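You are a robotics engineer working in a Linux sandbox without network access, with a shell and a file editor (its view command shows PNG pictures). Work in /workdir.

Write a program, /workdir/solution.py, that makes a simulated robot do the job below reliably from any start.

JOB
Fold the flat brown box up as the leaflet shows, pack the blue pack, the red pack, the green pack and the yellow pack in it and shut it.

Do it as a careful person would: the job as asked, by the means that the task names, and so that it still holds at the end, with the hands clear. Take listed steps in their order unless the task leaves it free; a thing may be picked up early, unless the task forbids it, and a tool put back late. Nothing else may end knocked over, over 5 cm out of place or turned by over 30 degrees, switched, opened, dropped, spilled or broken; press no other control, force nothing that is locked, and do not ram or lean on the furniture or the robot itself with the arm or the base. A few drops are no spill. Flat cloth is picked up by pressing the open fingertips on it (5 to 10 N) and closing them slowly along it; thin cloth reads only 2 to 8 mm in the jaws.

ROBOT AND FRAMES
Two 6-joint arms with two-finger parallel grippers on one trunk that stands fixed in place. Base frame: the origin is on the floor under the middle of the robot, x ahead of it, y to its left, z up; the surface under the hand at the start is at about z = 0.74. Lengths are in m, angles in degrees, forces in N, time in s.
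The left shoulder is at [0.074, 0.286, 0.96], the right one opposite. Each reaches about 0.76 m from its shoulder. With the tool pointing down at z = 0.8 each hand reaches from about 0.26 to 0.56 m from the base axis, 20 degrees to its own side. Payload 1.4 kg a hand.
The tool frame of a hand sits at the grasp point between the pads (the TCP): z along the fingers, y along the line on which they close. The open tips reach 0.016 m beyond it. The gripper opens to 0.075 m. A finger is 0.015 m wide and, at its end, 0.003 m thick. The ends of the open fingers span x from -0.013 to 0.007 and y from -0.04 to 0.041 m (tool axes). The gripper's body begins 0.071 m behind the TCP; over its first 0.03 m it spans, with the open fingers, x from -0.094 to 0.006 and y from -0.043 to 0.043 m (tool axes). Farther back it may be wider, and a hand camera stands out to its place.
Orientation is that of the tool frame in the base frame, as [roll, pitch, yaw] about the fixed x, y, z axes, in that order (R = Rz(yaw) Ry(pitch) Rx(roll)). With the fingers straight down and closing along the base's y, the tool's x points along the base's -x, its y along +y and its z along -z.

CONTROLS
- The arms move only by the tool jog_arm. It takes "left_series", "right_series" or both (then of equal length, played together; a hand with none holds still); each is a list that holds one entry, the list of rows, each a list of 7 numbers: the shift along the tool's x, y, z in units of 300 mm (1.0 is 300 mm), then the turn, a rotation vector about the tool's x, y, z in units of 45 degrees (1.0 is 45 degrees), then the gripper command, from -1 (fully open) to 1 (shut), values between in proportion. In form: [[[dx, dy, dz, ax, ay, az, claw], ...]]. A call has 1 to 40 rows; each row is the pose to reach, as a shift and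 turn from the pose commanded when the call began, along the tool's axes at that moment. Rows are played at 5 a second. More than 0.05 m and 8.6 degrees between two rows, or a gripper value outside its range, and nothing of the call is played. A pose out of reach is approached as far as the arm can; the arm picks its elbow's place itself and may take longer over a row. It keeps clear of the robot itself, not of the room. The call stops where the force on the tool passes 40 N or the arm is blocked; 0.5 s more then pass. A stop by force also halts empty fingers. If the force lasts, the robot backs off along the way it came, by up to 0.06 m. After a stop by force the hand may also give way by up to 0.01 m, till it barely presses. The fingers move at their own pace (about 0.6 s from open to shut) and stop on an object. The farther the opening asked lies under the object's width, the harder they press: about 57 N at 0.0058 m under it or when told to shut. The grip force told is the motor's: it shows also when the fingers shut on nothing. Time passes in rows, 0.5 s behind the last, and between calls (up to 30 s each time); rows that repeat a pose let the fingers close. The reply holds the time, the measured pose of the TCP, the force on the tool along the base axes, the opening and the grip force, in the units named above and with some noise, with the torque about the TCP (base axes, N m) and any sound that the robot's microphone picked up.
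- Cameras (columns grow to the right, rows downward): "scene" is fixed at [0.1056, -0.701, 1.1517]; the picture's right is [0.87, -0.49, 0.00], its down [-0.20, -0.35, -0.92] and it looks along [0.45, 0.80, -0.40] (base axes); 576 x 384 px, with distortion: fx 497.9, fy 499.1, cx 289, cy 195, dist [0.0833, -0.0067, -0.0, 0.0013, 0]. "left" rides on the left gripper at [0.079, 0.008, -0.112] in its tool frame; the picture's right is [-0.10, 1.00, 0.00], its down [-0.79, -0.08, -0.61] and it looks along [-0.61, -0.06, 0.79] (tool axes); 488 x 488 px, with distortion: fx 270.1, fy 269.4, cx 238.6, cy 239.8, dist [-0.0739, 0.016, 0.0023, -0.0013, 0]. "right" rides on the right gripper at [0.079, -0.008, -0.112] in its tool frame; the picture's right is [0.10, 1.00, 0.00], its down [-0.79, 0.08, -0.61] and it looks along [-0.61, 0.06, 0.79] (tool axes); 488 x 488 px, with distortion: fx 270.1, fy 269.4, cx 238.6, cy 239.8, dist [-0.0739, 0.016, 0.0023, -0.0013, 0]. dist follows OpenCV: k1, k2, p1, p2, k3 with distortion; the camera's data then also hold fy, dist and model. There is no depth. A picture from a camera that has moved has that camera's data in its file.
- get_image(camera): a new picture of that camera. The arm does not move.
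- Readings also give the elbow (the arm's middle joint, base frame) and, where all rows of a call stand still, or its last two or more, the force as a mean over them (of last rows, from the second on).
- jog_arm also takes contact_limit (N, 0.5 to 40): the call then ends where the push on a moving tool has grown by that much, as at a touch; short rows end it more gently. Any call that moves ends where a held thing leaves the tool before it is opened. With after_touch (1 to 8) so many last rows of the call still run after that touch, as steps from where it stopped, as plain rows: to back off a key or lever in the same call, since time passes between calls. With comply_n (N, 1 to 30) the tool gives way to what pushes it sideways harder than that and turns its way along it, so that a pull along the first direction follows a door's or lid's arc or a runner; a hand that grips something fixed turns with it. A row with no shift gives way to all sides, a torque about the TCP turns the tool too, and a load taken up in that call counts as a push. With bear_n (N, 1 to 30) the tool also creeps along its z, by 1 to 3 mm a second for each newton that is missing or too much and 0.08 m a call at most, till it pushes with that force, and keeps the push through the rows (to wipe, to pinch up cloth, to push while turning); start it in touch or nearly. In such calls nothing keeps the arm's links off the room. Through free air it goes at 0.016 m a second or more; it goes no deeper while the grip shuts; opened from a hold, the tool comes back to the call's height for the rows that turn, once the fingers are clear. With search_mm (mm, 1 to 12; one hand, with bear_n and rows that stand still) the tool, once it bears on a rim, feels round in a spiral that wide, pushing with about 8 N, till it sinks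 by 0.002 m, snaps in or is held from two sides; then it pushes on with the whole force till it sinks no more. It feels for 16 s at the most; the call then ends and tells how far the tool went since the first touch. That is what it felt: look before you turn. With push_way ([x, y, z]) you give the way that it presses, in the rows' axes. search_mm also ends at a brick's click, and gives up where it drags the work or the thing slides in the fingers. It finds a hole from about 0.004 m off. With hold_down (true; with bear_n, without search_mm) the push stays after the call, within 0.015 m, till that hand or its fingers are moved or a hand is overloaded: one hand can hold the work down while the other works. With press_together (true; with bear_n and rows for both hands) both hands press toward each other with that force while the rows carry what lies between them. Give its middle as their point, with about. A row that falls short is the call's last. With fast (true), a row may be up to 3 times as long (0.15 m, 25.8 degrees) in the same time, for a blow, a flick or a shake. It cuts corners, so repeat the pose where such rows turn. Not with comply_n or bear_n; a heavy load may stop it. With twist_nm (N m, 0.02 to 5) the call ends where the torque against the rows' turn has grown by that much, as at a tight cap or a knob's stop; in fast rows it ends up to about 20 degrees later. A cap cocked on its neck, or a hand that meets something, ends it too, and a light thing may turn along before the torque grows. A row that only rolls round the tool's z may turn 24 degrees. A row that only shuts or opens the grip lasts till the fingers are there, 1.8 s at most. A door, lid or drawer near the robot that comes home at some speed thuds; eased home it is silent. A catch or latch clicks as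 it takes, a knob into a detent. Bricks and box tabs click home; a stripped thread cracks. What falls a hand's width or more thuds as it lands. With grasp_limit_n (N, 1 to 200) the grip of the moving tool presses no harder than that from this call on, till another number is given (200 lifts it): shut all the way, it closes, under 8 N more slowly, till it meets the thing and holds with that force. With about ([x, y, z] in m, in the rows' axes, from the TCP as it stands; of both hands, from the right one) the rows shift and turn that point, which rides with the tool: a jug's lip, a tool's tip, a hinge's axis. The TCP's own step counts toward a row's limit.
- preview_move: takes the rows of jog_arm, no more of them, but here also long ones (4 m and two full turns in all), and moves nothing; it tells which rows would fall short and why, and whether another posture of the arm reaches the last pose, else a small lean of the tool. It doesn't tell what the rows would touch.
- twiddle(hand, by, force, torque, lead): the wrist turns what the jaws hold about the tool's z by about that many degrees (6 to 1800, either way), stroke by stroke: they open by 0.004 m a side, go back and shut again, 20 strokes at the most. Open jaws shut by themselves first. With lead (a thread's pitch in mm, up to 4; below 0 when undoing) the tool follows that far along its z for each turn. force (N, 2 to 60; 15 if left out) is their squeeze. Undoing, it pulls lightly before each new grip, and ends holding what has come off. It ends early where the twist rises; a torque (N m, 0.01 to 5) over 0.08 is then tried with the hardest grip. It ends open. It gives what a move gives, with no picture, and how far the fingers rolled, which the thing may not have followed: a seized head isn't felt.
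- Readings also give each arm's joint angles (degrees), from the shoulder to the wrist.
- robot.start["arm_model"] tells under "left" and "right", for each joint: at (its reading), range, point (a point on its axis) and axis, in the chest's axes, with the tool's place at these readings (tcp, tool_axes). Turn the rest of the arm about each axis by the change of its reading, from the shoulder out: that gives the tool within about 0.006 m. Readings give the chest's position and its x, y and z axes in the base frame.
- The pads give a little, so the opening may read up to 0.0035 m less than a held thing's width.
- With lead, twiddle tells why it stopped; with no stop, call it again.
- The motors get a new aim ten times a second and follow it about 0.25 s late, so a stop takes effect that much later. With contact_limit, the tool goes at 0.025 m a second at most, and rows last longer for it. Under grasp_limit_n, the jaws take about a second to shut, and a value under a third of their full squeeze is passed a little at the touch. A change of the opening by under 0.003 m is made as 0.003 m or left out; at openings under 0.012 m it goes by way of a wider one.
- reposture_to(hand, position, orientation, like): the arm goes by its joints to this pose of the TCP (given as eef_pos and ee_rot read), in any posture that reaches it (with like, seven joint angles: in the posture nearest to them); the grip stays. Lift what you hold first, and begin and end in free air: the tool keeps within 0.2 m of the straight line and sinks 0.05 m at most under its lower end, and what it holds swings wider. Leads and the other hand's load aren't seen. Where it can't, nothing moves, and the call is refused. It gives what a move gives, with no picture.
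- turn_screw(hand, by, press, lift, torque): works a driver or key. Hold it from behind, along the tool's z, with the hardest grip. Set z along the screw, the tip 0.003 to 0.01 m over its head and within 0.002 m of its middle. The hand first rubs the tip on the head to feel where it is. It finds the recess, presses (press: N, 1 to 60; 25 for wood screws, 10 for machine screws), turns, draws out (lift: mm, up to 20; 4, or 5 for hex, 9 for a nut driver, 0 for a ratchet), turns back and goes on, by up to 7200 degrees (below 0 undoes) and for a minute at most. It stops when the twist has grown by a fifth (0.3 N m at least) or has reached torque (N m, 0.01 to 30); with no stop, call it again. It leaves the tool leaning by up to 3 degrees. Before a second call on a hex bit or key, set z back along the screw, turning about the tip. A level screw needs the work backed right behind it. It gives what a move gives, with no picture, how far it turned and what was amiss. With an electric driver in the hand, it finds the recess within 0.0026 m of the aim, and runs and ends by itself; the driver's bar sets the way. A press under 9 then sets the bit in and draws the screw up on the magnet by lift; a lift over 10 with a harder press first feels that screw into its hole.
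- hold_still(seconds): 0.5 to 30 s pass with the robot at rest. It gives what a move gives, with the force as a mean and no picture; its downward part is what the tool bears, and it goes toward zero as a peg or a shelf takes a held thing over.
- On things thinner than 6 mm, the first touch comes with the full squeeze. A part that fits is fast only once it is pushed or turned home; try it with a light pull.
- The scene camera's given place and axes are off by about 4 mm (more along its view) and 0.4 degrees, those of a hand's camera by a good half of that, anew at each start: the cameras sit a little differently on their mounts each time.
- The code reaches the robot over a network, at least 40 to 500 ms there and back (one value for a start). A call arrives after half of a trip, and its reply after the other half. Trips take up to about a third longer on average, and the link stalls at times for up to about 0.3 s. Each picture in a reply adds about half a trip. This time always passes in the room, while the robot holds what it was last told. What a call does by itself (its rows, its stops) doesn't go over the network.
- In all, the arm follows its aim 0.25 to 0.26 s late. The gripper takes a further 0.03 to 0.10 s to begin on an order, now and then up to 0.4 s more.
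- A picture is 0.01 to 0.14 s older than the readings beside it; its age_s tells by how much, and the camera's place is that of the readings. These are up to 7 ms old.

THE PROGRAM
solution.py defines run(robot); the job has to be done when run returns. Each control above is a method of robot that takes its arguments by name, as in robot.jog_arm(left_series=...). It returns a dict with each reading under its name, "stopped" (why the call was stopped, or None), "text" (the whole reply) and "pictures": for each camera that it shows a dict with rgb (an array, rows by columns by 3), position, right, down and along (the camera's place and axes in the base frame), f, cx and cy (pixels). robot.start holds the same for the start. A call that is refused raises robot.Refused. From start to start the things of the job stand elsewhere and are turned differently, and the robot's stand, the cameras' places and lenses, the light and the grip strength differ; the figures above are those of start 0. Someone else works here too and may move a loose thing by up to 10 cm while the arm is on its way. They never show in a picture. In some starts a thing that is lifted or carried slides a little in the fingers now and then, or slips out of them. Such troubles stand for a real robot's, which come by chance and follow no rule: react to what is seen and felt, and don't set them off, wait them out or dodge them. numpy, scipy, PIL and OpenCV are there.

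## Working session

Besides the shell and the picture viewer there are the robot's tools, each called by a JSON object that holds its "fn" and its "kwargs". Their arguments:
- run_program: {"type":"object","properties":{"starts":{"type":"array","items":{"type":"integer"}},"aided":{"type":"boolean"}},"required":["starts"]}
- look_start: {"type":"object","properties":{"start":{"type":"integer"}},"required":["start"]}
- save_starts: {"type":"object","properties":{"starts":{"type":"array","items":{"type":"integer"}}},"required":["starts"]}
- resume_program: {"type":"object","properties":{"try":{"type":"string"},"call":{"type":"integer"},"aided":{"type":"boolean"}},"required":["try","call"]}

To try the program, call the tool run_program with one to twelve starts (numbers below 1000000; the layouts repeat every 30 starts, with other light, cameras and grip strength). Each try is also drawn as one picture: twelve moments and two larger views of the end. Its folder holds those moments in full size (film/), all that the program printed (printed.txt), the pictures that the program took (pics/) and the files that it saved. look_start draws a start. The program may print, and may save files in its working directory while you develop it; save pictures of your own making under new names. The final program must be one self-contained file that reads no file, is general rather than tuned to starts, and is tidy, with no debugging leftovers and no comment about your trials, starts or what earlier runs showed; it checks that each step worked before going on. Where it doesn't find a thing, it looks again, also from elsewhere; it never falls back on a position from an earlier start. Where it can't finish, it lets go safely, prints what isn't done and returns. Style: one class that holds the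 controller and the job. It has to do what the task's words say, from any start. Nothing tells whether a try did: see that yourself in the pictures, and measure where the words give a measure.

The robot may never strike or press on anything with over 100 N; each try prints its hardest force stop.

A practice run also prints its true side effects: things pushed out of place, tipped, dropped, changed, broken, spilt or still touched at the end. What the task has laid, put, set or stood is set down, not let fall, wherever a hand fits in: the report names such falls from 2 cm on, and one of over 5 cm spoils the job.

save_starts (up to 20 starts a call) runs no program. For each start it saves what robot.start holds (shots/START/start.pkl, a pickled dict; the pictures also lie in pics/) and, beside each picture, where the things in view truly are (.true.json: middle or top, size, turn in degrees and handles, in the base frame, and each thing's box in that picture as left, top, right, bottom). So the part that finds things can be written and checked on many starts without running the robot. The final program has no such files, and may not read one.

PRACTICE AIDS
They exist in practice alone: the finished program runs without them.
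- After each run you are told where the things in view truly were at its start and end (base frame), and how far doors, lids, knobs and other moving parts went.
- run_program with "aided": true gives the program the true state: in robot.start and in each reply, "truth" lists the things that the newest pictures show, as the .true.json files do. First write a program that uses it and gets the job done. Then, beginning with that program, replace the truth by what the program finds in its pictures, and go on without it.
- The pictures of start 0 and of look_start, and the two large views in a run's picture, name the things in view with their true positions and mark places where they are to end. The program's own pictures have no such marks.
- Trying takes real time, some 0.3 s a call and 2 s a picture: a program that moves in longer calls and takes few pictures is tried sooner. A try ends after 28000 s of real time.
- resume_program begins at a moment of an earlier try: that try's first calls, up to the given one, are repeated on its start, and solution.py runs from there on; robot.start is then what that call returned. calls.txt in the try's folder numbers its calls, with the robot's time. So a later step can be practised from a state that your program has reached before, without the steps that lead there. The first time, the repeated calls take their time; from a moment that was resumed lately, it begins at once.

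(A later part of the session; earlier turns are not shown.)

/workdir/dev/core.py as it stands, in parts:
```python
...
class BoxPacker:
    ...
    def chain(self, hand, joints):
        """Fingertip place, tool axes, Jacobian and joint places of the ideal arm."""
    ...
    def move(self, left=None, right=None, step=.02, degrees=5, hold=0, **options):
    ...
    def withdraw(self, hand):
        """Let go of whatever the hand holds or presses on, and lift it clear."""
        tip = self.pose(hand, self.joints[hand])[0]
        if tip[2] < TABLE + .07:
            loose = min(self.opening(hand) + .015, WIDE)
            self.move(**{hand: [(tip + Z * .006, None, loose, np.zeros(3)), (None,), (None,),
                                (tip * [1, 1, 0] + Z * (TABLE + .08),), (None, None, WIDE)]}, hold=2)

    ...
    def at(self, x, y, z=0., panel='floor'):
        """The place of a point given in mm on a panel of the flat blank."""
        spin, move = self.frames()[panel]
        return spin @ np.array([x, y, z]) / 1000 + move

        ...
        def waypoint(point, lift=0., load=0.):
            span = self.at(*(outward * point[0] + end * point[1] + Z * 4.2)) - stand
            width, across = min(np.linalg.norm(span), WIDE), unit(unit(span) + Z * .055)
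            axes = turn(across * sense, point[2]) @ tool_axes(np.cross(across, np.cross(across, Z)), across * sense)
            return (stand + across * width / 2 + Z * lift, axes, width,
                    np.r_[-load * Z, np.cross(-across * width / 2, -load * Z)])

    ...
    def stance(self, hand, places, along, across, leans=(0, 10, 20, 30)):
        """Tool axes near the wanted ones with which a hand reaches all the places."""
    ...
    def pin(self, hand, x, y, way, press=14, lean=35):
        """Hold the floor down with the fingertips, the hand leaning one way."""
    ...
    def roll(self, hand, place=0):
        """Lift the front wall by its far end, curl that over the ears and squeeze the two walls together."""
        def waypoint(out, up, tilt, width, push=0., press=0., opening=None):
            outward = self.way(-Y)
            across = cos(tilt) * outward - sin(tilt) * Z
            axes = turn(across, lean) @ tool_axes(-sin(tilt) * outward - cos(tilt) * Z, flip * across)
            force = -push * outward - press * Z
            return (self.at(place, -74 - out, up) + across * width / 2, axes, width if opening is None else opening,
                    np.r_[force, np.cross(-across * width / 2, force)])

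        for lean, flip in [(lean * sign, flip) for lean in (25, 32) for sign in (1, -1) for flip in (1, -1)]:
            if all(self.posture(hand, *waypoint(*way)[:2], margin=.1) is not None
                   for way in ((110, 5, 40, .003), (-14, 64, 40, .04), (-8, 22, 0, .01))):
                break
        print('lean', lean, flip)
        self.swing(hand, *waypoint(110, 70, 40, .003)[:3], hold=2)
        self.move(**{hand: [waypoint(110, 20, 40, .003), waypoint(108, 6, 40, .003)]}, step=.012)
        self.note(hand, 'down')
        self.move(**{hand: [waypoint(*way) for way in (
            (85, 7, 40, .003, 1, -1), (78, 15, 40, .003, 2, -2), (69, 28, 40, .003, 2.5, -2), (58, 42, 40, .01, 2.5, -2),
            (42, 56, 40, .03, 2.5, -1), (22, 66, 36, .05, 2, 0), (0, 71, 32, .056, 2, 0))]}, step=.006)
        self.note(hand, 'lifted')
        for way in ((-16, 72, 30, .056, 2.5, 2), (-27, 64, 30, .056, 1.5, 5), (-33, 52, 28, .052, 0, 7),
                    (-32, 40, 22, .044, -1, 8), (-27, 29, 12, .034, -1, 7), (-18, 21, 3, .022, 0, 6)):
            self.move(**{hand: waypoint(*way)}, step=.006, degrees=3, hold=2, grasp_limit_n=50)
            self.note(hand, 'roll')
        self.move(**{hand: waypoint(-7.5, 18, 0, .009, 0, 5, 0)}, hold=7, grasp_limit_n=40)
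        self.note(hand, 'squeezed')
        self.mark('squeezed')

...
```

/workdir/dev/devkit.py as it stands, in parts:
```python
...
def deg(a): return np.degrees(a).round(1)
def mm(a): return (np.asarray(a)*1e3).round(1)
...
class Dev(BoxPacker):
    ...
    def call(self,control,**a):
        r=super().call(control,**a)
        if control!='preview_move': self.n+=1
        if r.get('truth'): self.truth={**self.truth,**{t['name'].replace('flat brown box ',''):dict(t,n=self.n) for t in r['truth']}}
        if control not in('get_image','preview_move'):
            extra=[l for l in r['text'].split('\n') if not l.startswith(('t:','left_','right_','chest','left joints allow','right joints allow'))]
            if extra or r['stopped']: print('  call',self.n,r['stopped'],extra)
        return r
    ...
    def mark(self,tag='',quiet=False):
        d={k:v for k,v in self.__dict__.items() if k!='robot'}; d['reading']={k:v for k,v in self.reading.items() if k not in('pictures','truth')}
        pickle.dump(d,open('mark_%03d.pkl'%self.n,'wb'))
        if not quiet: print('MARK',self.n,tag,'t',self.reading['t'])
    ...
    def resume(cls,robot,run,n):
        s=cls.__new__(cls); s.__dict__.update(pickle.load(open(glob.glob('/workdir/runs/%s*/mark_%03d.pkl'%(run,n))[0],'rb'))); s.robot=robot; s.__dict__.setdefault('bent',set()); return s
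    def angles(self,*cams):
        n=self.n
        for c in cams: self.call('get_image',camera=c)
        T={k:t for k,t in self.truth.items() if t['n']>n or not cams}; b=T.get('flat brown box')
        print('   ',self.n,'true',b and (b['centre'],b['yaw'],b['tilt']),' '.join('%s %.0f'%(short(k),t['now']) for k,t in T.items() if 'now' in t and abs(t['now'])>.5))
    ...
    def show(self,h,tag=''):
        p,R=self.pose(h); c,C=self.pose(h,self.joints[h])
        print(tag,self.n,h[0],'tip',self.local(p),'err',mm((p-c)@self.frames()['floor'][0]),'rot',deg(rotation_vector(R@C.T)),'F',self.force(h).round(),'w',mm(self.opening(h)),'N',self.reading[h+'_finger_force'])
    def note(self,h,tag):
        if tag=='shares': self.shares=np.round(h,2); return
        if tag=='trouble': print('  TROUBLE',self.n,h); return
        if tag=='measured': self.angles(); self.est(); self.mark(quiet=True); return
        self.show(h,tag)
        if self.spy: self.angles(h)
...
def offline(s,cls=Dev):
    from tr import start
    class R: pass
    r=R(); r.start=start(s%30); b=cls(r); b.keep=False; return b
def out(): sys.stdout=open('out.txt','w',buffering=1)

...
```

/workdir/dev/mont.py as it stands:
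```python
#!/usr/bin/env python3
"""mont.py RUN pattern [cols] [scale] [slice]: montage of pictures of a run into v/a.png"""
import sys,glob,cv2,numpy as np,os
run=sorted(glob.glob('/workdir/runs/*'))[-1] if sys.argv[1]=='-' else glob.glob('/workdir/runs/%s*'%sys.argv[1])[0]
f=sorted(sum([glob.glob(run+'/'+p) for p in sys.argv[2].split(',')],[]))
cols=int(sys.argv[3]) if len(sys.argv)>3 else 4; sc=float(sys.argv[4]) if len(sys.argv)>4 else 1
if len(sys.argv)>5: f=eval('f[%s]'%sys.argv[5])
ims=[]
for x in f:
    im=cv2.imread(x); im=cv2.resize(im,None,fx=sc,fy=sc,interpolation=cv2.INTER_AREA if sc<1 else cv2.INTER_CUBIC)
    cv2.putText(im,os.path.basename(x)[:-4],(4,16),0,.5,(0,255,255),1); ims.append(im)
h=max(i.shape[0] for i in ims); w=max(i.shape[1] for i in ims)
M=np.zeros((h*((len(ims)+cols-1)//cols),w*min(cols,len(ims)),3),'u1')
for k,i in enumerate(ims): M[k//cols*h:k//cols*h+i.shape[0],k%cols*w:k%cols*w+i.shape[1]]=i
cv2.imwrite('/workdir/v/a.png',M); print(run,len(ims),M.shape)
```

```bash
cd /workdir; ./o | cut -c1-220
```

```text
#### /workdir/runs/045_start14
pin camera side [-1.      0.0067 -0.    ]
pin 208 l tip [-58.1  15.9   1.6] err [-2.1  0.9 -1.4] rot [0.4 0.4 0.3] F [ 0.  4. 24.] w 2.9 N 0.1
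lean 25 -1
down 210 r tip [ -60.6 -186.5    2.8] err [0. 0. 0.] rot [0. 0. 0.] F [-1. -0.  2.] w 3.8 N 0.0
    211 true ([0.406, 0.19, 0.741], 0.0, 0) LBE 80 IW 19 WT 6 LFE 82 LS 84 RFE 77 RS 82 RBE 79
lifted 212 r tip [-54.9 -95.5  61.3] err [5.1 2.2 5.1] rot [ 1.2 -0.7 -0.5] F [-0. -2.  0.] w 56.0 N 0.0
    213 true ([0.406, 0.19, 0.741], 0.0, 0) LBE 80 IW 30 WT 13 LFE 88 FW 80 LS 82 RFE 87 RS 77 RBE 79
roll 214 r tip [-55.2 -82.5  59.6] err [ 4.8 -0.2  1.6] rot [ 0.6 -0.7 -0.4] F [-0. -3.  1.] w 56.0 N 0.1
    215 true ([0.406, 0.19, 0.741], 0.0, 0) LBE 80 IW 30 WT 13 LFE 91 FW 91 LS 82 RFE 92 RS 77 RBE 79
roll 216 r tip [-55.6 -74.1  49.9] err [ 4.4 -2.9 -0.1] rot [-0.1 -0.7 -1. ] F [-1. -4.  5.] w 56.2 N 0.1
    217 true ([0.406, 0.19, 0.741], 0.0, 0) LBE 79 IW 43 WT 20 LFE 107 FW 92 LS 82 RFE 101 RS 77 RBE 79
roll 218 r tip [-55.3 -71.   43.4] err [ 4.7 -7.1  3.6] rot [-0.8  0.3 -1. ] F [-2. -6. 12.] w 52.4 N 0.6
    219 true ([0.406, 0.19, 0.741], 0.0, 0) LBE 79 IW 55 WT 26 LFE 108 FW 93 LS 81 RFE 101 RS 78 RBE 79
roll 220 r tip [-55.  -68.5  43.2] err [ 5.  -6.1 11.4] rot [-0.5  0.  -0.4] F [-3. -7. 15.] w 44.5 N 0.8
    221 true ([0.406, 0.19, 0.741], 0.0, 0) LBE 79 IW 64 WT 26 LFE 105 FW 92 LS 81 RFE 101 RS 79 RBE 79
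roll 222 r tip [-54.5 -64.   46.4] err [ 5.5 -0.3 20.9] rot [ 0.3 -0.8  0.3] F [-3. -6. 16.] w 33.4 N 0.0
    223 true ([0.406, 0.19, 0.741], 0.0, 0) LBE 79 IW 70 WT 26 LFE 104 FW 92 LS 81 RFE 101 RS 81 RBE 79
roll 224 r tip [-54.4 -64.   45.7] err [ 5.6  3.  25.3] rot [ 0.6 -1.4  0.4] F [-4. -5. 15.] w 24.7 N 12.5
    225 true ([0.406, 0.19, 0.741], 0.0, 0) LBE 79 IW 96 WT 13 LFE 98 FW 91 LS 83 RFE 96 RS 82 RBE 79
squeezed 226 r tip [-54.4 -68.8  38.6] err [ 5.6  2.2 20.6] rot [ 0.4 -1.4  0.4] F [-2. -4. 12.] w 16.1 N 30.5
    227 true ([0.406, 0.19, 0.741], 0.0, 0) LBE 79 IW 117 WT 25 LFE 91 FW 90 LS 85 RFE 91 RS 85 RBE 79
MARK 227 squeezed t 410.9
    228 true ([0.406, 0.19, 0.741], 0.0, 0) LBE 79 IW 117 WT 25 LFE 91 FW 90 LS 85 RFE 91 RS 85 RBE 79
[[ 0.0067  1.     -0.0009]
 [ 0.9902 -0.0067 -0.1392]
 [-0.1392  0.     -0.9903]]
MARK 230 over t 421.6
    232 true ([0.406, 0.19, 0.741], 0.0, 0) LBE 75 IW 126 WT 40 LFE 90 FW 91 LS 88 RFE 90 RS 88 RBE 79
touch 233 l tip [ 77.  -66.5  52.7] err [0. 0. 0.] rot [0. 0. 0.] F [-0.  0.  1.] w 3.0 N 0.0
    234 true ([0.406, 0.19, 0.741], 0.0, 0) LBE 75 IW 126 WT 41 LFE 90 FW 91 LS 88 RFE 90 RS 88 RBE 79
press 235 l tip [ 76.3 -66.5  48.8] err [-1.7  1.5 -3.2] rot [0.3 0.4 0.1] F [-2.  1.  4.] w 3.0 N 0.1
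    236 true ([0.406, 0.19, 0.741], 0.0, 0) LBE 75 IW 127 WT 41 LFE 90 FW 91 LS 88 RFE 90 RS 88 RBE 79
press 237 l tip [ 75.9 -66.8  47.7] err [-2.1  1.2 -4.3] rot [0.4 0.7 0.1] F [-2.  1. 10.] w 3.0 N 0.0
    238 true ([0.406, 0.19, 0.741], 0.0, 0) LBE 75 IW 127 WT 42 LFE 90 FW 91 LS 88 RFE 90 RS 88 RBE 79
press 239 l tip [ 75.6 -66.5  46.6] err [-2.4  1.5 -5.4] rot [0.3 0.9 0.1] F [-3.  2. 16.] w 3.0 N 0.2
    240 true ([0.406, 0.19, 0.742], 0.0, 0) LBE 75 IW 127 WT 42 LFE 90 FW 91 LS 88 RFE 90 RS 88 RBE 79
press 241 l tip [ 75.4 -65.4  45.1] err [-2.6  2.6 -6.9] rot [0.9 1.1 0.1] F [-2.  2. 22.] w 2.9 N 0.0
    242 true ([0.406, 0.19, 0.742], 0.0, 0) LBE 75 IW 126 WT 44 LFE 90 FW 91 LS 88 RFE 90 RS 88 RBE 79
press 243 l tip [ 73.9 -64.7  42.5] err [-4.1  3.3 -9.5] rot [1.1 1.4 0. ] F [-2.  2. 28.] w 2.9 N 0.0
    244 true ([0.406, 0.19, 0.742], 0.0, 0) LBE 75 IW 125 WT 46 LFE 90 FW 91 LS 88 RFE 90 RS 88 RBE 79
press 245 l tip [ 71.3 -63.3  37.6] err [ -6.7   4.7 -14.4] rot [1.5 2.1 0.1] F [-2.  2. 30.] w 2.9 N 0.1
    246 true ([0.406, 0.19, 0.742], 0.0, 0) LBE 75 IW 124 WT 50 LFE 90 FW 91 LS 88 RFE 90 RS 88 RBE 79
off 247 l tip [ 74.1 -53.9  32.2] err [0. 0. 0.] rot [0. 0. 0.] F [ 1.  1. -1.] w 3.0 N 0.1
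    248 true ([0.407, 0.19, 0.742], -1.0, 0) LBE 75 IW 123 WT 55 LFE 90 FW 91 LS 88 RFE 90 RS 88 RBE 79
    252 true ([0.404, 0.187, 0.742], 0.0, 0) LBE 75 IW 76 WT 29 LFE 82 FW 52 LS 84 RFE 81 RS 82 RBE 79
```

```bash
cd /workdir; python3 - <<'E'
s=open('dev/core.py').read()
a=s.index("        self.move(**{hand: [waypoint(*way) for way in (\n            (85, 7"); b=s.index("        self.note(hand, 'squeezed')")
new='''        self.move(**{hand: [waypoint(*way) for way in (
            (85, 7, 40, .003, 1, -1), (78, 15, 42, .003, 2, -2), (69, 28, 46, .003, 2.5, -2), (58, 40, 50, .01, 2.5, -2),
            (42, 50, 55, .025, 2.5, -1), (20, 58, 55, .04, 2.5, 0), (-3, 61, 55, .04, 3, 1))]}, step=.006)
        self.note(hand, 'lifted')
        for way in ((-11, 57, 55, .04, 2, 7), (-14, 50, 55, .04, 0, 13), (-14, 44, 55, .04, -1, 18), (-15, 42, 55, .04, -1.5, 24),
                    (-15, 41, 55, .04, -2, 29), (-15, 41, 55, .04, -2, 29),
                    (-17, 39, 48, .029, -2, 27), (-17, 37, 40, .022, -2, 24), (-15, 35, 30, .017, -2, 22), (-13, 34, 20, .013, -2, 20),
                    (-11, 33, 10, .009, -2, 18), (-8.5, 32, 0, .006, -1, 16)):
            self.move(**{hand: waypoint(*way)}, step=.006, degrees=3, hold=3, grasp_limit_n=40)
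            self.note(hand, 'roll')
'''
s=s[:a]+new+s[b:]
s=s.replace("for lean in (25, 32) for sign","for lean in (0, 10, 20, 30) for sign").replace("(-14, 64, 40, .04), (-8, 22, 0, .01)","(-14, 44, 55, .04), (-8, 32, 0, .01)")
open('dev/core.py','w').write(s)
E
cat > solution.py <<'E'
import sys; sys.path.insert(0,'/workdir/dev')
from devkit import *
def run(robot):
    out(); b=Dev.resume(robot,'042_start14',208)
    b.roll('right')
    b.move(right=[(None,None,.05,np.zeros(3))]*4); b.angles('right'); b.withdraw('right')
    b.withdraw('left'); b.angles('left'); b.mark('rolled')
E
```

```text
(no output)
```

{"fn": "resume_program", "kwargs": {"try": "042_start14", "call": 208, "aided": true}}

```text
start 14: the program crashed; ended at 408 s after 14 calls; force stops 0; side effects: kit box is still touched; kit box front is still touched; kit box inner is still touched; picture: runs/046_start14/film.png
truly, at the start (base frame, m): flat brown box middle [0.405, 0.094, 0.741], turned -2.0 degrees; blue pack middle [0.277, -0.298, 0.755], turned -61.0 degrees; flat brown box inside top [0.405, 0.095, 0.743], turned -2.0 degrees; red pack middle [0.456, -0.223, 0.754], turned 81.0 degrees; green pack middle [0.317, -0.181, 0.75], turned 179.0 degrees; yellow pack middle [0.385, -0.183, 0.749], turned 22.0 degrees; flat brown box left side middle [0.285, 0.097, 0.741], turned to 0.0 degrees (shut 90.0, open 0.0); flat brown box left front ear middle [0.282, -0.002, 0.741], turned to -0.0 degrees (shut 90.0, open 0.0); flat brown box left back ear middle [0.289, 0.194, 0.741], turned to 0.0 degrees (shut 90.0, open 0.0); flat brown box front wall middle [0.402, -0.003, 0.741], turned to -0.0 degrees (shut 90.0, open 0.0); flat brown box wall top middle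 [0.401, -0.029, 0.741], turned to -0.0 degrees (shut 90.0, open 0.0); flat brown box inner wall middle [0.4, -0.054, 0.741], turned to 0.0 degrees (shut 90.0, open 0.0); flat brown box back wall middle [0.408, 0.19, 0.741], turned to -0.0 degrees (shut 90.0, open 0.0); flat brown box left lid wing middle [0.302, 0.288, 0.741], turned to 0.0 degrees (shut 90.0, open 0.0); flat brown box right side middle [0.524, 0.09, 0.741], turned to 0.0 degrees (shut 90.0, open 0.0); flat brown box right front ear middle [0.52, -0.009, 0.741], turned to -0.0 degrees (shut 90.0, open 0.0)
truly, at the end (base frame, m): flat brown box middle [0.407, 0.188, 0.741], turned -1.0 degrees; blue pack middle [0.277, -0.298, 0.755], turned -61.0 degrees; flat brown box inside top [0.407, 0.19, 0.743], turned -1.0 degrees; red pack middle [0.456, -0.223, 0.754], turned 81.0 degrees; green pack middle [0.317, -0.181, 0.75], turned 179.0 degrees; yellow pack middle [0.385, -0.183, 0.749], turned 22.0 degrees; flat brown box front wall middle [0.405, 0.113, 0.764], turned to 87.7 degrees (shut 90.0, open 0.0); flat brown box wall top middle [0.405, 0.114, 0.79], turned to 29.9 degrees (shut 90.0, open 0.0); flat brown box inner wall middle [0.406, 0.134, 0.78], turned to 95.5 degrees (shut 90.0, open 0.0); flat brown box back wall middle [0.408, 0.285, 0.742], turned to 0.0 degrees (shut 90.0, open 0.0); flat brown box left front ear middle [0.335, 0.118, 0.767], turned to 89.2 degrees (shut 90.0, open 0.0); flat brown box left back ear middle [0.334, 0.264, 0.767], turned to 81.0 degrees (shut 90.0, open 0.0); flat brown box right front ear middle [0.476, 0.116, 0.767], turned to 89.2 degrees (shut 90.0, open 0.0); flat brown box right back ear middle [0.482, 0.263, 0.767], turned to 78.8 degrees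 (shut 90.0, open 0.0); flat brown box left side middle [0.307, 0.19, 0.764], turned to 83.5 degrees (shut 90.0, open 0.0); flat brown box right side middle [0.506, 0.187, 0.764], turned to 83.5 degrees (shut 90.0, open 0.0)
truly, parts that move: flat brown box left side turns from 90 (shut) to 0 (open) degrees: 0 at the start, 0 to 83.5 on the way, 83.5 at the end; flat brown box left front ear turns from 90 (shut) to 0 (open) degrees: -0 at the start, -0 to 91.6 on the way, 89.2 at the end; flat brown box left back ear turns from 90 (shut) to 0 (open) degrees: 0 at the start, 0 to 81 on the way, 81 at the end; flat brown box front wall turns from 90 (shut) to 0 (open) degrees: -0 at the start, -0 to 90.7 on the way, 87.7 at the end; flat brown box wall top turns from 90 (shut) to 0 (open) degrees: -0 at the start, -0 to 31.6 on the way, 29.9 at the end; flat brown box inner wall turns from 90 (shut) to 0 (open) degrees: 0 at the start, 0 to 96.4 on the way, 95.5 at the end; flat brown box back wall turns from 90 (shut) to 0 (open) degrees: -0 at the start, -0 to -0 on the way, 0 at the end; flat brown box left lid wing turns from 90 (shut) to 0 (open) degrees: 0 at the start, 0 to 0.1 on the way, 0.1 at the end
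Traceback (most recent call last):
  File "solution.py", line 5, in run
    b.roll('right')
    ~~~~~~^^^^^^^^^
  File "/workdir/dev/core.py", line 891, in roll
    self.move(**{hand: waypoint(*way)}, step=.006, degrees=3, hold=3, grasp_limit_n=40)
    ~~~~~~~~~^^^^^^^^^^^^^^^^^^^^^^^^^^^^^^^^^^^^^^^^^^^^^^^^^^^^^^^^^^^^^^^^^^^^^^^^^^
  File "/workdir/dev/core.py", line 272, in move
    return self.play({hand: self.plan(hand, way, counts) for hand, way in ways.items()}, hold, **options)
           ~~~~~~~~~^^^^^^^^^^^^^^^^^^^^^^^^^^^^^^^^^^^^^^^^^^^^^^^^^^^^^^^^^^^^^^^^^^^^^^^^^^^^^^^^^^^^^
  File "/workdir/dev/core.py", line 294, in play
    raise Trouble('a move was cut short: %s' % (reply['stopped'] or 'out of reach'))
core.Trouble: a move was cut short: stopped in row 5 (right hand): the arm was blocked (hand on something outside); the commanded pose is now the measured one
```

```bash
cd /workdir; ./o | cut -c1-220
```

```text
#### /workdir/runs/046_start14
lean 20 -1
down 210 r tip [  -3.7 -186.4    2. ] err [0. 0. 0.] rot [0. 0. 0.] F [-1. -1.  0.] w 3.8 N 0.1
    211 true ([0.407, 0.19, 0.741], -1.0, 0) LBE 81 IW 19 WT 6 LFE 82 LS 84 RS 83 RBE 79
lifted 212 r tip [  3.2 -78.6  52.1] err [3.2 3.9 7.5] rot [ 1.6 -1.2  0.2] F [-1. -3.  2.] w 39.5 N 0.1
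    213 true ([0.407, 0.19, 0.741], -1.0, 0) LBE 81 IW 29 WT 12 LFE 89 FW 87 LS 82 RFE 89 RS 83 RBE 79
roll 214 r tip [  3.  -73.2  45.6] err [3.  1.2 5. ] rot [ 0.8 -0.6 -0.5] F [-0. -2.  7.] w 40.1 N 2.7
    215 true ([0.407, 0.19, 0.741], -1.0, 0) LBE 81 IW 35 WT 16 LFE 92 FW 91 LS 82 RFE 91 RS 83 RBE 79
roll 216 r tip [  2.2 -75.1  24.5] err [ 2.2 -3.7 -9.1] rot [-0.8  0.3 -1.2] F [ 1.  2. 10.] w 40.5 N 5.6
    217 true ([0.407, 0.19, 0.741], -1.0, 0) LBE 81 IW 85 WT 30 LFE 89 FW 86 LS 82 RFE 89 RS 83 RBE 79
roll 218 r tip [  1.3 -78.4  17.1] err [  1.3  -6.9 -10.5] rot [-1.6  0.7 -1.6] F [-1.  0. 18.] w 41.0 N 7.4
    219 true ([0.407, 0.19, 0.741], -1.0, 0) LBE 81 IW 96 WT 30 LFE 89 FW 88 LS 83 RFE 89 RS 83 RBE 79
roll 220 r tip [  0.7 -79.2   8.3] err [  0.7  -8.7 -17.3] rot [-2.3  0.8 -1.5] F [-1.  0. 23.] w 41.4 N 9.8
    221 true ([0.407, 0.19, 0.741], -1.0, 0) LBE 81 IW 96 WT 32 LFE 89 FW 88 LS 83 RFE 89 RS 83 RBE 79
  call 222 stopped in row 5 (right hand): the arm was blocked (hand on something outside); the commanded pose is now the measured one ['stops so far: 1', 'stopped in row 5 (right hand): the arm was blocked (hand on somet
    self.move(**{hand: waypoint(*way)}, step=.006, degrees=3, hold=3, grasp_limit_n=40)
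    ~~~~~~~~~^^^^^^^^^^^^^^^^^^^^^^^^^^^^^^^^^^^^^^^^^^^^^^^^^^^^^^^^^^^^^^^^^^^^^^^^^^
  File "/workdir/dev/core.py", line 272, in move
    return self.play({hand: self.plan(hand, way, counts) for hand, way in ways.items()}, hold, **options)
           ~~~~~~~~~^^^^^^^^^^^^^^^^^^^^^^^^^^^^^^^^^^^^^^^^^^^^^^^^^^^^^^^^^^^^^^^^^^^^^^^^^^^^^^^^^^^^^
  File "/workdir/dev/core.py", line 294, in play
    raise Trouble('a move was cut short: %s' % (reply['stopped'] or 'out of reach'))
core.Trouble: a move was cut short: stopped in row 5 (right hand): the arm was blocked (hand on something outside); the commanded pose is now the measured one
```

```bash
cd /workdir; python3 dev/mont.py - 'pics/*right.png' 3 1 0:6
```

```text
/workdir/runs/046_start14 6 (976, 1464, 3)
```

View /workdir/v/a.png

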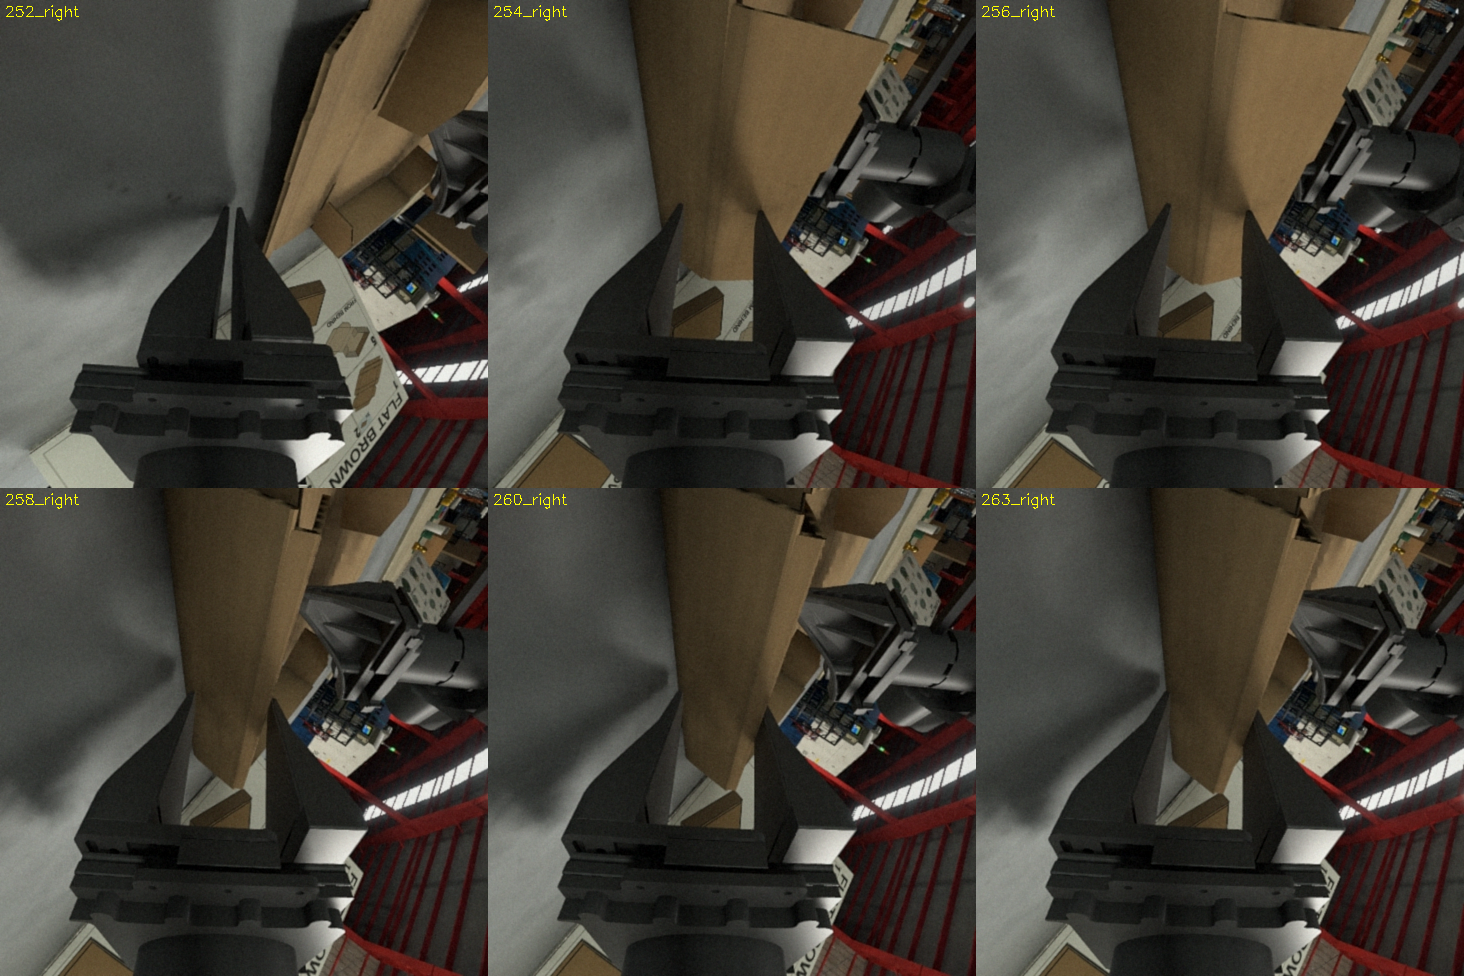

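```bash
cd /workdir; ls runs/045_start14/pics | grep left.png | tr '\n' ' '; python3 dev/mont.py 045_start14 'pics/*left.png' 3 1 1:10 ; python3 - <<'E'
import sys; sys.path.insert(0,'dev')
from devkit import *
b=offline(14); a=b.arm['left']; print(deg(a['range'])); t,R,J,P=b.chain('left',b.joints['left']); print(mm((P-t)@R))
E
```

```text
273_left.png 276_left.png 278_left.png 280_left.png 282_left.png 284_left.png 286_left.png 288_left.png 290_left.png 294_left.png /workdir/runs/045_start14 9 (1464, 1464, 3)
[[-148.  173.]
 [ -88.  118.]
 [   2.  175.]
 [ -88.   88.]
 [   2.  178.]
 [-118.  118.]]
[[ 208.9  245.9   14.9]
 [ 194.6  231.5  -25.8]
 [ 138.   173.3 -277.1]
 [ -43.5   -0.6 -256.3]
 [ -72.5  -27.4 -182.3]
 [ -44.    -0.1 -147. ]]
```

View /workdir/v/a.png

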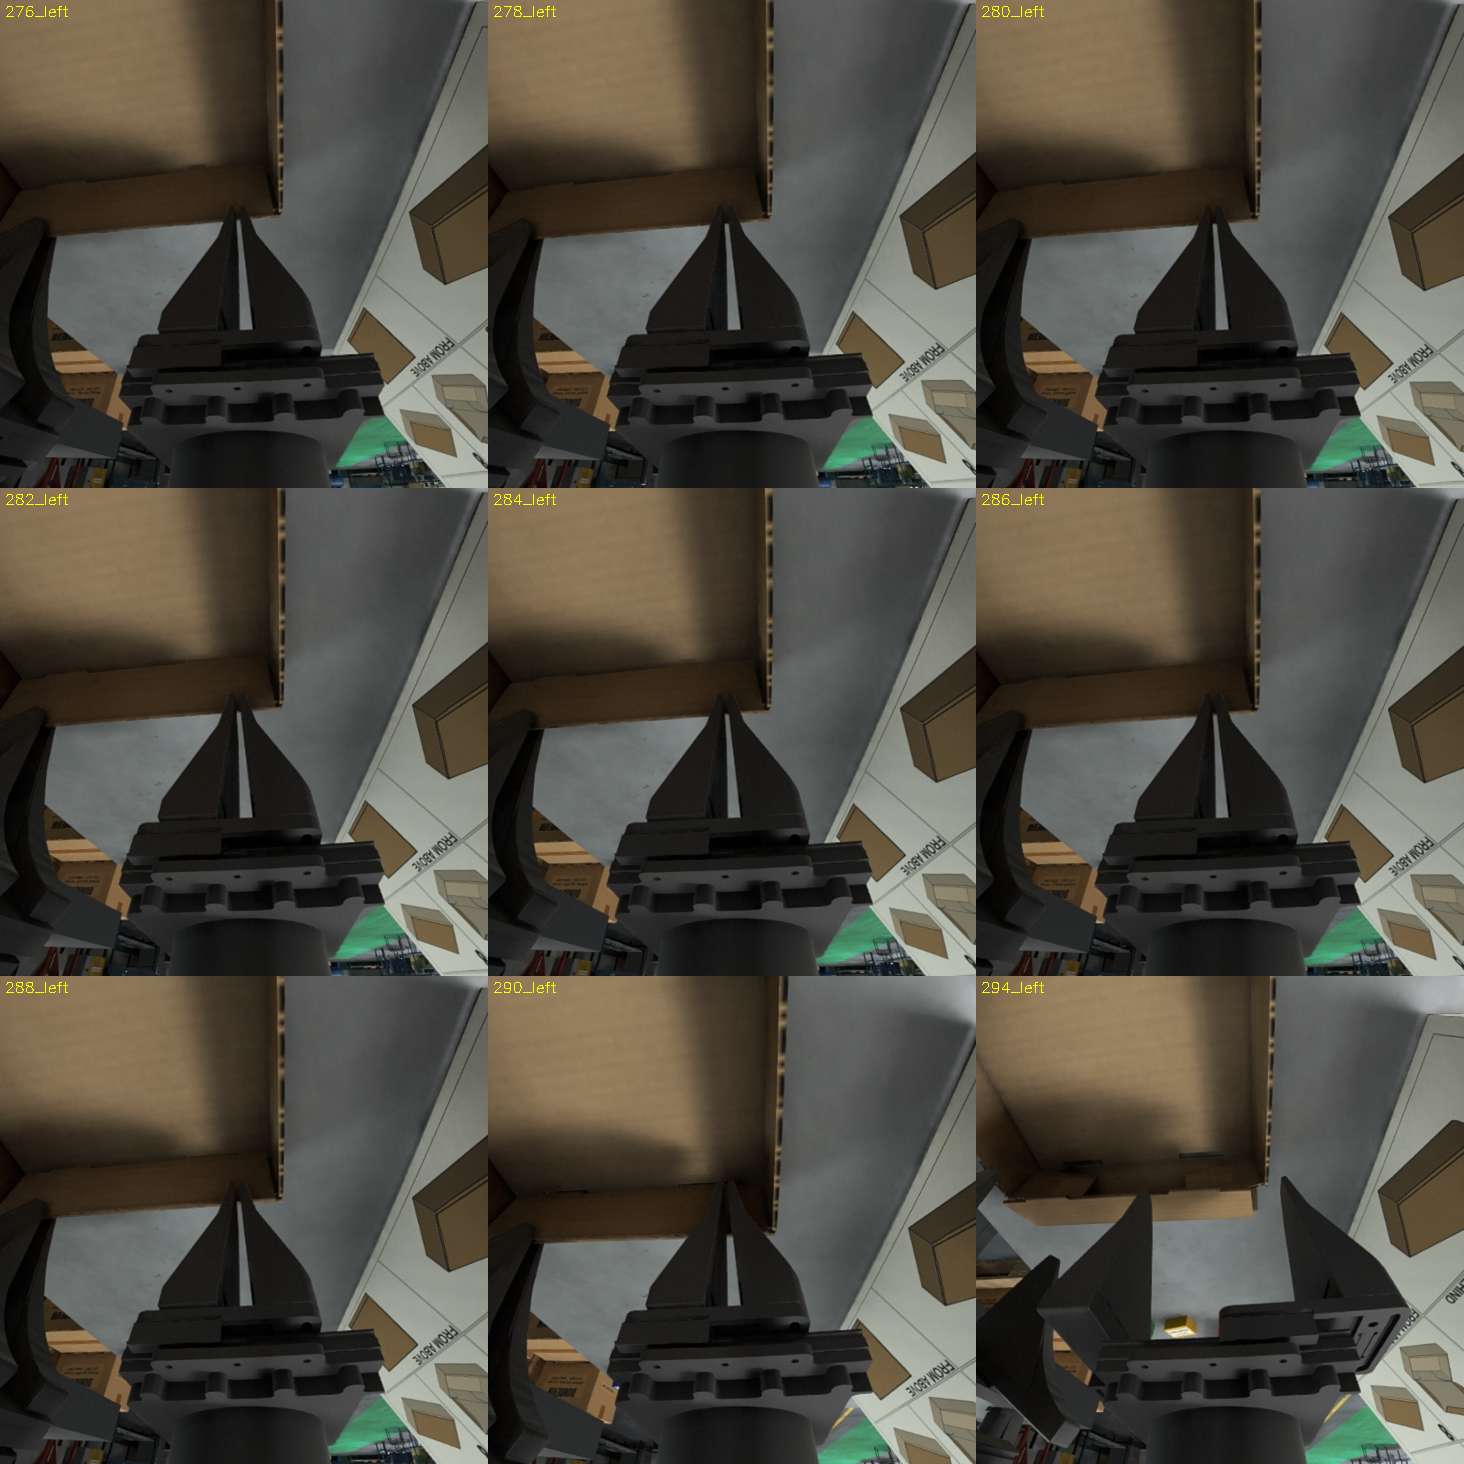

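```bash
cd /workdir; python3 - <<'E'
s=open('dev/core.py').read()
a=s.index("        self.move(**{hand: [waypoint(*way) for way in (\n            (85, 7"); b=s.index("        self.note(hand, 'squeezed')")
new='''        self.move(**{hand: [waypoint(*way) for way in (
            (85, 7, 40, .003, 1, -1), (78, 15, 40, .003, 2, -2), (69, 28, 40, .003, 2.5, -2), (58, 41, 38, .01, 2.5, -2),
            (42, 53, 34, .03, 2, -1), (22, 62, 30, .046, 2, 0), (2, 66, 28, .05, 2, 0))]}, step=.006)
        self.note(hand, 'lifted')
        for way in ((-10, 66, 26, .05, 2, 3), (-18, 59, 26, .05, 0, 7), (-22, 47, 24, .048, -1, 9), (-21, 36, 18, .042, -1.5, 9),
                    (-18, 26, 10, .034, -1.5, 8), (-13, 20, 3, .024, -1, 6)):
            self.move(**{hand: waypoint(*way)}, step=.006, degrees=3, hold=2, grasp_limit_n=40)
            self.note(hand, 'roll')
        self.move(**{hand: waypoint(-7, 18, 0, .009, 0, 5, 0)}, hold=7)
'''
s=s[:a]+new+s[b:]
s=s.replace("for lean in (0, 10, 20, 30) for sign","for lean in (25, 32) for sign").replace("(-14, 44, 55, .04), (-8, 32, 0, .01)","(-14, 64, 30, .04), (-8, 20, 0, .01)")
open('dev/core.py','w').write(s)
E
cat > solution.py <<'E'
import sys; sys.path.insert(0,'/workdir/dev')
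from devkit import *
def run(robot):
    out(); b=Dev.resume(robot,'042_start14',206)
    b.pin('left',-56,15,b.way(Y),22); b.show('left','pin'); b.mark('pinned')
    b.roll('right',-60)
    b.withdraw('left')
    spot=b.at(78,-73,51)
    axes=b.stance('left',[spot+Z*.05,spot],-Z,(b.way(X),-b.way(X))); print(axes)
    b.move(left=[(b.at(50,15,110),),(spot+Z*.04,axes,.003)],hold=2); b.angles('left'); b.mark('over')
    b.move(left=[(spot+Z*.01,),(spot,)],step=.005,hold=1); b.note('left','touch')
    for f in (6,14,22,30):
        b.move(left=(spot,None,None,f*(.06*X-Z)),hold=4); b.note('left','press')
    b.mark('pressed')
    for N,f in ((20,5),(10,5),(10,15),(6,15),(12,25)):
        b.move(right=(None,None,0,-f*Z),hold=8,grasp_limit_n=N); b.show('right','light'); b.note('left','press')
    b.move(left=(spot,None,None,np.zeros(3)),hold=2); b.note('left','off')
    b.withdraw('left'); b.withdraw('right'); b.angles('left','right')
E
```

```text
(no output)
```

{"fn": "resume_program", "kwargs": {"try": "042_start14", "call": 206, "aided": true}}

```text
start 14: the program crashed; ended at 431 s after 33 calls; force stops 0; side effects: kit box front is still touched; kit box roll is still touched; kit box inner is still touched; picture: runs/047_start14/film.png
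truly, at the start (base frame, m): flat brown box middle [0.405, 0.094, 0.741], turned -2.0 degrees; blue pack middle [0.277, -0.298, 0.755], turned -61.0 degrees; flat brown box inside top [0.405, 0.095, 0.743], turned -2.0 degrees; red pack middle [0.456, -0.223, 0.754], turned 81.0 degrees; green pack middle [0.317, -0.181, 0.75], turned 179.0 degrees; yellow pack middle [0.385, -0.183, 0.749], turned 22.0 degrees; flat brown box left side middle [0.285, 0.097, 0.741], turned to 0.0 degrees (shut 90.0, open 0.0); flat brown box left front ear middle [0.282, -0.002, 0.741], turned to -0.0 degrees (shut 90.0, open 0.0); flat brown box left back ear middle [0.289, 0.194, 0.741], turned to 0.0 degrees (shut 90.0, open 0.0); flat brown box front wall middle [0.402, -0.003, 0.741], turned to -0.0 degrees (shut 90.0, open 0.0); flat brown box wall top middle [0.401, -0.029, 0.741], turned to -0.0 degrees (shut 90.0, open 0.0); flat brown box inner wall middle [0.4, -0.054, 0.741], turned to 0.0 degrees (shut 90.0, open 0.0); flat brown box back wall middle [0.408, 0.19, 0.741], turned to -0.0 degrees (shut 90.0, open 0.0); flat brown box left lid wing middle [0.302, 0.288, 0.741], turned to 0.0 degrees (shut 90.0, open 0.0); flat brown box right side middle [0.524, 0.09, 0.741], turned to 0.0 degrees (shut 90.0, open 0.0); flat brown box right front ear middle [0.52, -0.009, 0.741], turned to -0.0 degrees (shut 90.0, open 0.0)
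truly, at the end (base frame, m): flat brown box middle [0.406, 0.19, 0.742], turned -1.0 degrees; blue pack middle [0.277, -0.298, 0.755], turned -61.0 degrees; flat brown box inside top [0.406, 0.192, 0.744], turned -1.0 degrees; red pack middle [0.456, -0.223, 0.754], turned 81.0 degrees; green pack middle [0.317, -0.181, 0.75], turned 179.0 degrees; yellow pack middle [0.385, -0.183, 0.749], turned 22.0 degrees; flat brown box left front ear middle [0.337, 0.12, 0.765], turned to 90.0 degrees (shut 90.0, open 0.0); flat brown box right front ear middle [0.474, 0.118, 0.765], turned to 90.0 degrees (shut 90.0, open 0.0); flat brown box wall top middle [0.405, 0.119, 0.788], turned to 57.7 degrees (shut 90.0, open 0.0); flat brown box inner wall middle [0.406, 0.122, 0.768], turned to 121.5 degrees (shut 90.0, open 0.0); flat brown box front wall middle [0.405, 0.116, 0.764], turned to 90.6 degrees (shut 90.0, open 0.0); flat brown box left side middle [0.309, 0.191, 0.765], turned to 87.9 degrees (shut 90.0, open 0.0); flat brown box right side middle [0.504, 0.188, 0.765], turned to 87.9 degrees (shut 90.0, open 0.0); flat brown box left back ear middle [0.335, 0.268, 0.766], turned to 74.2 degrees (shut 90.0, open 0.0); flat brown box right back ear middle [0.48, 0.264, 0.766], turned to 78.7 degrees (shut 90.0, open 0.0); flat brown box back wall middle [0.408, 0.287, 0.742], turned to -0.6 degrees (shut 90.0, open 0.0)
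truly, parts that move: flat brown box left side turns from 90 (shut) to 0 (open) degrees: 0 at the start, 0 to 87.9 on the way, 87.9 at the end; flat brown box left front ear turns from 90 (shut) to 0 (open) degrees: -0 at the start, -0 to 94.8 on the way, 90 at the end; flat brown box left back ear turns from 90 (shut) to 0 (open) degrees: 0 at the start, 0 to 81 on the way, 74.2 at the end; flat brown box front wall turns from 90 (shut) to 0 (open) degrees: -0 at the start, -0 to 91.1 on the way, 90.6 at the end; flat brown box wall top turns from 90 (shut) to 0 (open) degrees: -0 at the start, -0 to 57.7 on the way, 57.7 at the end; flat brown box inner wall turns from 90 (shut) to 0 (open) degrees: 0 at the start, 0 to 124.6 on the way, 121.5 at the end; flat brown box back wall turns from 90 (shut) to 0 (open) degrees: -0 at the start, -0.6 to -0 on the way, -0.6 at the end; flat brown box left lid wing turns from 90 (shut) to 0 (open) degrees: 0 at the start, 0 to 0.1 on the way, 0.1 at the end
Traceback (most recent call last):
  File "solution.py", line 13, in run
    b.move(left=(spot,None,None,f*(.06*X-Z)),hold=4); b.note('left','press')
    ~~~~~~^^^^^^^^^^^^^^^^^^^^^^^^^^^^^^^^^^^^^^^^^^
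  File "/workdir/dev/core.py", line 272, in move
    return self.play({hand: self.plan(hand, way, counts) for hand, way in ways.items()}, hold, **options)
           ~~~~~~~~~^^^^^^^^^^^^^^^^^^^^^^^^^^^^^^^^^^^^^^^^^^^^^^^^^^^^^^^^^^^^^^^^^^^^^^^^^^^^^^^^^^^^^
  File "/workdir/dev/core.py", line 294, in play
    raise Trouble('a move was cut short: %s' % (reply['stopped'] or 'out of reach'))
core.Trouble: a move was cut short: out of reach
```

```bash
cd /workdir; ./o | cut -c1-220
```

```text
#### /workdir/runs/047_start14
pin camera side [-1.      0.0067 -0.    ]
pin 208 l tip [-58.1  15.9   1.6] err [-2.1  0.9 -1.4] rot [0.4 0.4 0.3] F [ 0.  4. 24.] w 2.9 N 0.1
MARK 208 pinned t 387.8
lean 25 -1
down 210 r tip [ -60.6 -186.5    2.8] err [0. 0. 0.] rot [0. 0. 0.] F [-1. -0.  2.] w 3.8 N 0.0
    211 true ([0.406, 0.19, 0.741], 0.0, 0) LBE 80 IW 19 WT 6 LFE 82 LS 84 RFE 77 RS 82 RBE 79
lifted 212 r tip [-55.3 -94.4  60.7] err [4.7 3.7 6.4] rot [ 1.8 -0.7 -0.1] F [-1. -2.  0.] w 50.0 N 0.0
    213 true ([0.406, 0.19, 0.741], 0.0, 0) LBE 80 IW 30 WT 13 LFE 88 FW 82 LS 82 RFE 87 RS 77 RBE 79
roll 214 r tip [-55.3 -84.2  59.2] err [4.7 2.2 4.2] rot [ 1.2 -0.8 -0.3] F [-1. -3.  3.] w 50.2 N 0.6
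    215 true ([0.406, 0.19, 0.741], 0.0, 0) LBE 80 IW 30 WT 13 LFE 91 FW 90 LS 82 RFE 92 RS 77 RBE 79
roll 216 r tip [-55.5 -79.   50.5] err [ 4.5 -0.5  2.5] rot [ 0.7 -0.4 -0.6] F [-1. -2.  7.] w 50.3 N 1.1
    217 true ([0.406, 0.19, 0.741], 0.0, 0) LBE 80 IW 44 WT 20 LFE 94 FW 91 LS 82 RFE 94 RS 77 RBE 79
roll 218 r tip [-56.  -77.5  41.9] err [ 4.  -3.6  4.6] rot [ 0.1  0.1 -0.7] F [-1. -4. 13.] w 47.9 N 1.8
    219 true ([0.406, 0.19, 0.741], 0.0, 0) LBE 79 IW 74 WT 16 LFE 95 FW 91 LS 82 RFE 93 RS 78 RBE 79
roll 220 r tip [-55.8 -76.   39.3] err [ 4.2 -3.   9.8] rot [ 0.2  0.  -0.3] F [-2. -4. 15.] w 42.0 N 1.4
    221 true ([0.406, 0.19, 0.741], 0.0, 0) LBE 79 IW 89 WT 18 LFE 94 FW 91 LS 82 RFE 92 RS 80 RBE 79
roll 222 r tip [-54.1 -66.3  31.8] err [5.9 6.5 8.8] rot [ 1.7 -0.7  0.2] F [-1. -1. 10.] w 33.8 N 1.6
    223 true ([0.406, 0.19, 0.741], 0.0, 0) LBE 79 IW 105 WT 19 LFE 90 FW 89 LS 82 RFE 90 RS 82 RBE 79
roll 224 r tip [-53.5 -66.4  30.1] err [ 6.5  6.5 10.8] rot [ 1.5 -1.2 -0.1] F [-1. -2.  9.] w 25.3 N 9.2
    225 true ([0.406, 0.19, 0.741], 0.0, 0) LBE 79 IW 114 WT 24 LFE 90 FW 89 LS 84 RFE 90 RS 84 RBE 79
squeezed 226 r tip [-54.2 -70.5  29.3] err [ 5.8  1.  11.3] rot [ 0.6 -1.1 -0.8] F [-1. -4.  9.] w 12.3 N 38.4
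    227 true ([0.406, 0.19, 0.741], 0.0, 0) LBE 79 IW 125 WT 41 LFE 90 FW 90 LS 87 RFE 90 RS 87 RBE 79
MARK 227 squeezed t 410.9
[[ 0.0067  1.      0.    ]
 [ 1.     -0.0067  0.    ]
 [ 0.      0.     -1.    ]]
    230 true ([0.406, 0.19, 0.742], -1.0, 0) LBE 74 BW -1 IW 122 WT 57 LFE 90 FW 91 LS 88 RFE 90 RS 88 RBE 79
MARK 230 over t 421.6
touch 231 l tip [ 77.8 -72.4  52.7] err [0. 0. 0.] rot [0. 0. 0.] F [1. 1. 0.] w 4.0 N 0.0
    232 true ([0.406, 0.19, 0.742], -1.0, 0) LBE 74 BW -1 IW 122 WT 57 LFE 90 FW 91 LS 88 RFE 90 RS 88 RBE 79
press 233 l tip [ 78.  -73.1  48.8] err [-0.  -0.1 -2.2] rot [-0.2  0.1 -0. ] F [-2.  1.  5.] w 4.0 N 0.1
    234 true ([0.406, 0.19, 0.742], -1.0, 0) LBE 74 BW -1 IW 122 WT 57 LFE 90 FW 91 LS 88 RFE 90 RS 88 RBE 79
press 235 l tip [ 77.4 -73.6  47.7] err [-0.6 -0.6 -3.3] rot [-0.1  0.4  0.1] F [-2.  1. 14.] w 4.0 N 0.1
    236 true ([0.406, 0.19, 0.742], -1.0, 0) LBE 74 BW -1 IW 122 WT 57 LFE 90 FW 91 LS 88 RFE 90 RS 88 RBE 79
press 237 l tip [ 77.  -73.5  46.4] err [-1.  -0.5 -4.6] rot [0.  0.6 0.1] F [-3.  1. 22.] w 4.0 N 0.2
    238 true ([0.406, 0.19, 0.742], -1.0, 0) LBE 74 BW -1 IW 122 WT 58 LFE 90 FW 91 LS 88 RFE 90 RS 88 RBE 79
  call 239 None ['left hand out of reach, approached as far as the arm can: row 2 (row 2: the arm would meet the other arm; short by 0.009 m and 1.0 degrees)']
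    b.move(left=(spot,None,None,f*(.06*X-Z)),hold=4); b.note('left','press')
    ~~~~~~^^^^^^^^^^^^^^^^^^^^^^^^^^^^^^^^^^^^^^^^^^
  File "/workdir/dev/core.py", line 272, in move
    return self.play({hand: self.plan(hand, way, counts) for hand, way in ways.items()}, hold, **options)
           ~~~~~~~~~^^^^^^^^^^^^^^^^^^^^^^^^^^^^^^^^^^^^^^^^^^^^^^^^^^^^^^^^^^^^^^^^^^^^^^^^^^^^^^^^^^^^^
  File "/workdir/dev/core.py", line 294, in play
    raise Trouble('a move was cut short: %s' % (reply['stopped'] or 'out of reach'))
core.Trouble: a move was cut short: out of reach
```

```bash
cd /workdir; cat > solution.py <<'E'
import sys; sys.path.insert(0,'/workdir/dev')
from devkit import *
def run(robot):
    out(); b=Dev.resume(robot,'047_start14',230)
    spot=b.at(84,-73,51)
    b.move(left=[(spot+Z*.01,),(spot,)],step=.005,hold=1); b.note('left','touch')
    b.move(left=(spot,None,None,23*(.06*X-Z)),hold=4); b.note('left','press')
    b.mark('pressed')
    for N,f in ((25,5),(15,3),(10,3),(10,10),(6,8)):
        b.move(right=(None,None,0,-f*Z),hold=15,grasp_limit_n=N); b.show('right','light %d %d'%(N,f)); b.note('left','press')
    b.call('hold_still',seconds=15); b.note('left','held')
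    try:
        b.move(left=(spot,None,None,29*(.06*X-Z)),hold=15); b.note('left','press')
    except Trouble as t: print(t)
    b.move(left=(spot,None,None,np.zeros(3)),hold=2); b.note('left','off')
    b.withdraw('left'); b.withdraw('right'); b.angles('left','right')
E
```

```text
(no output)
```

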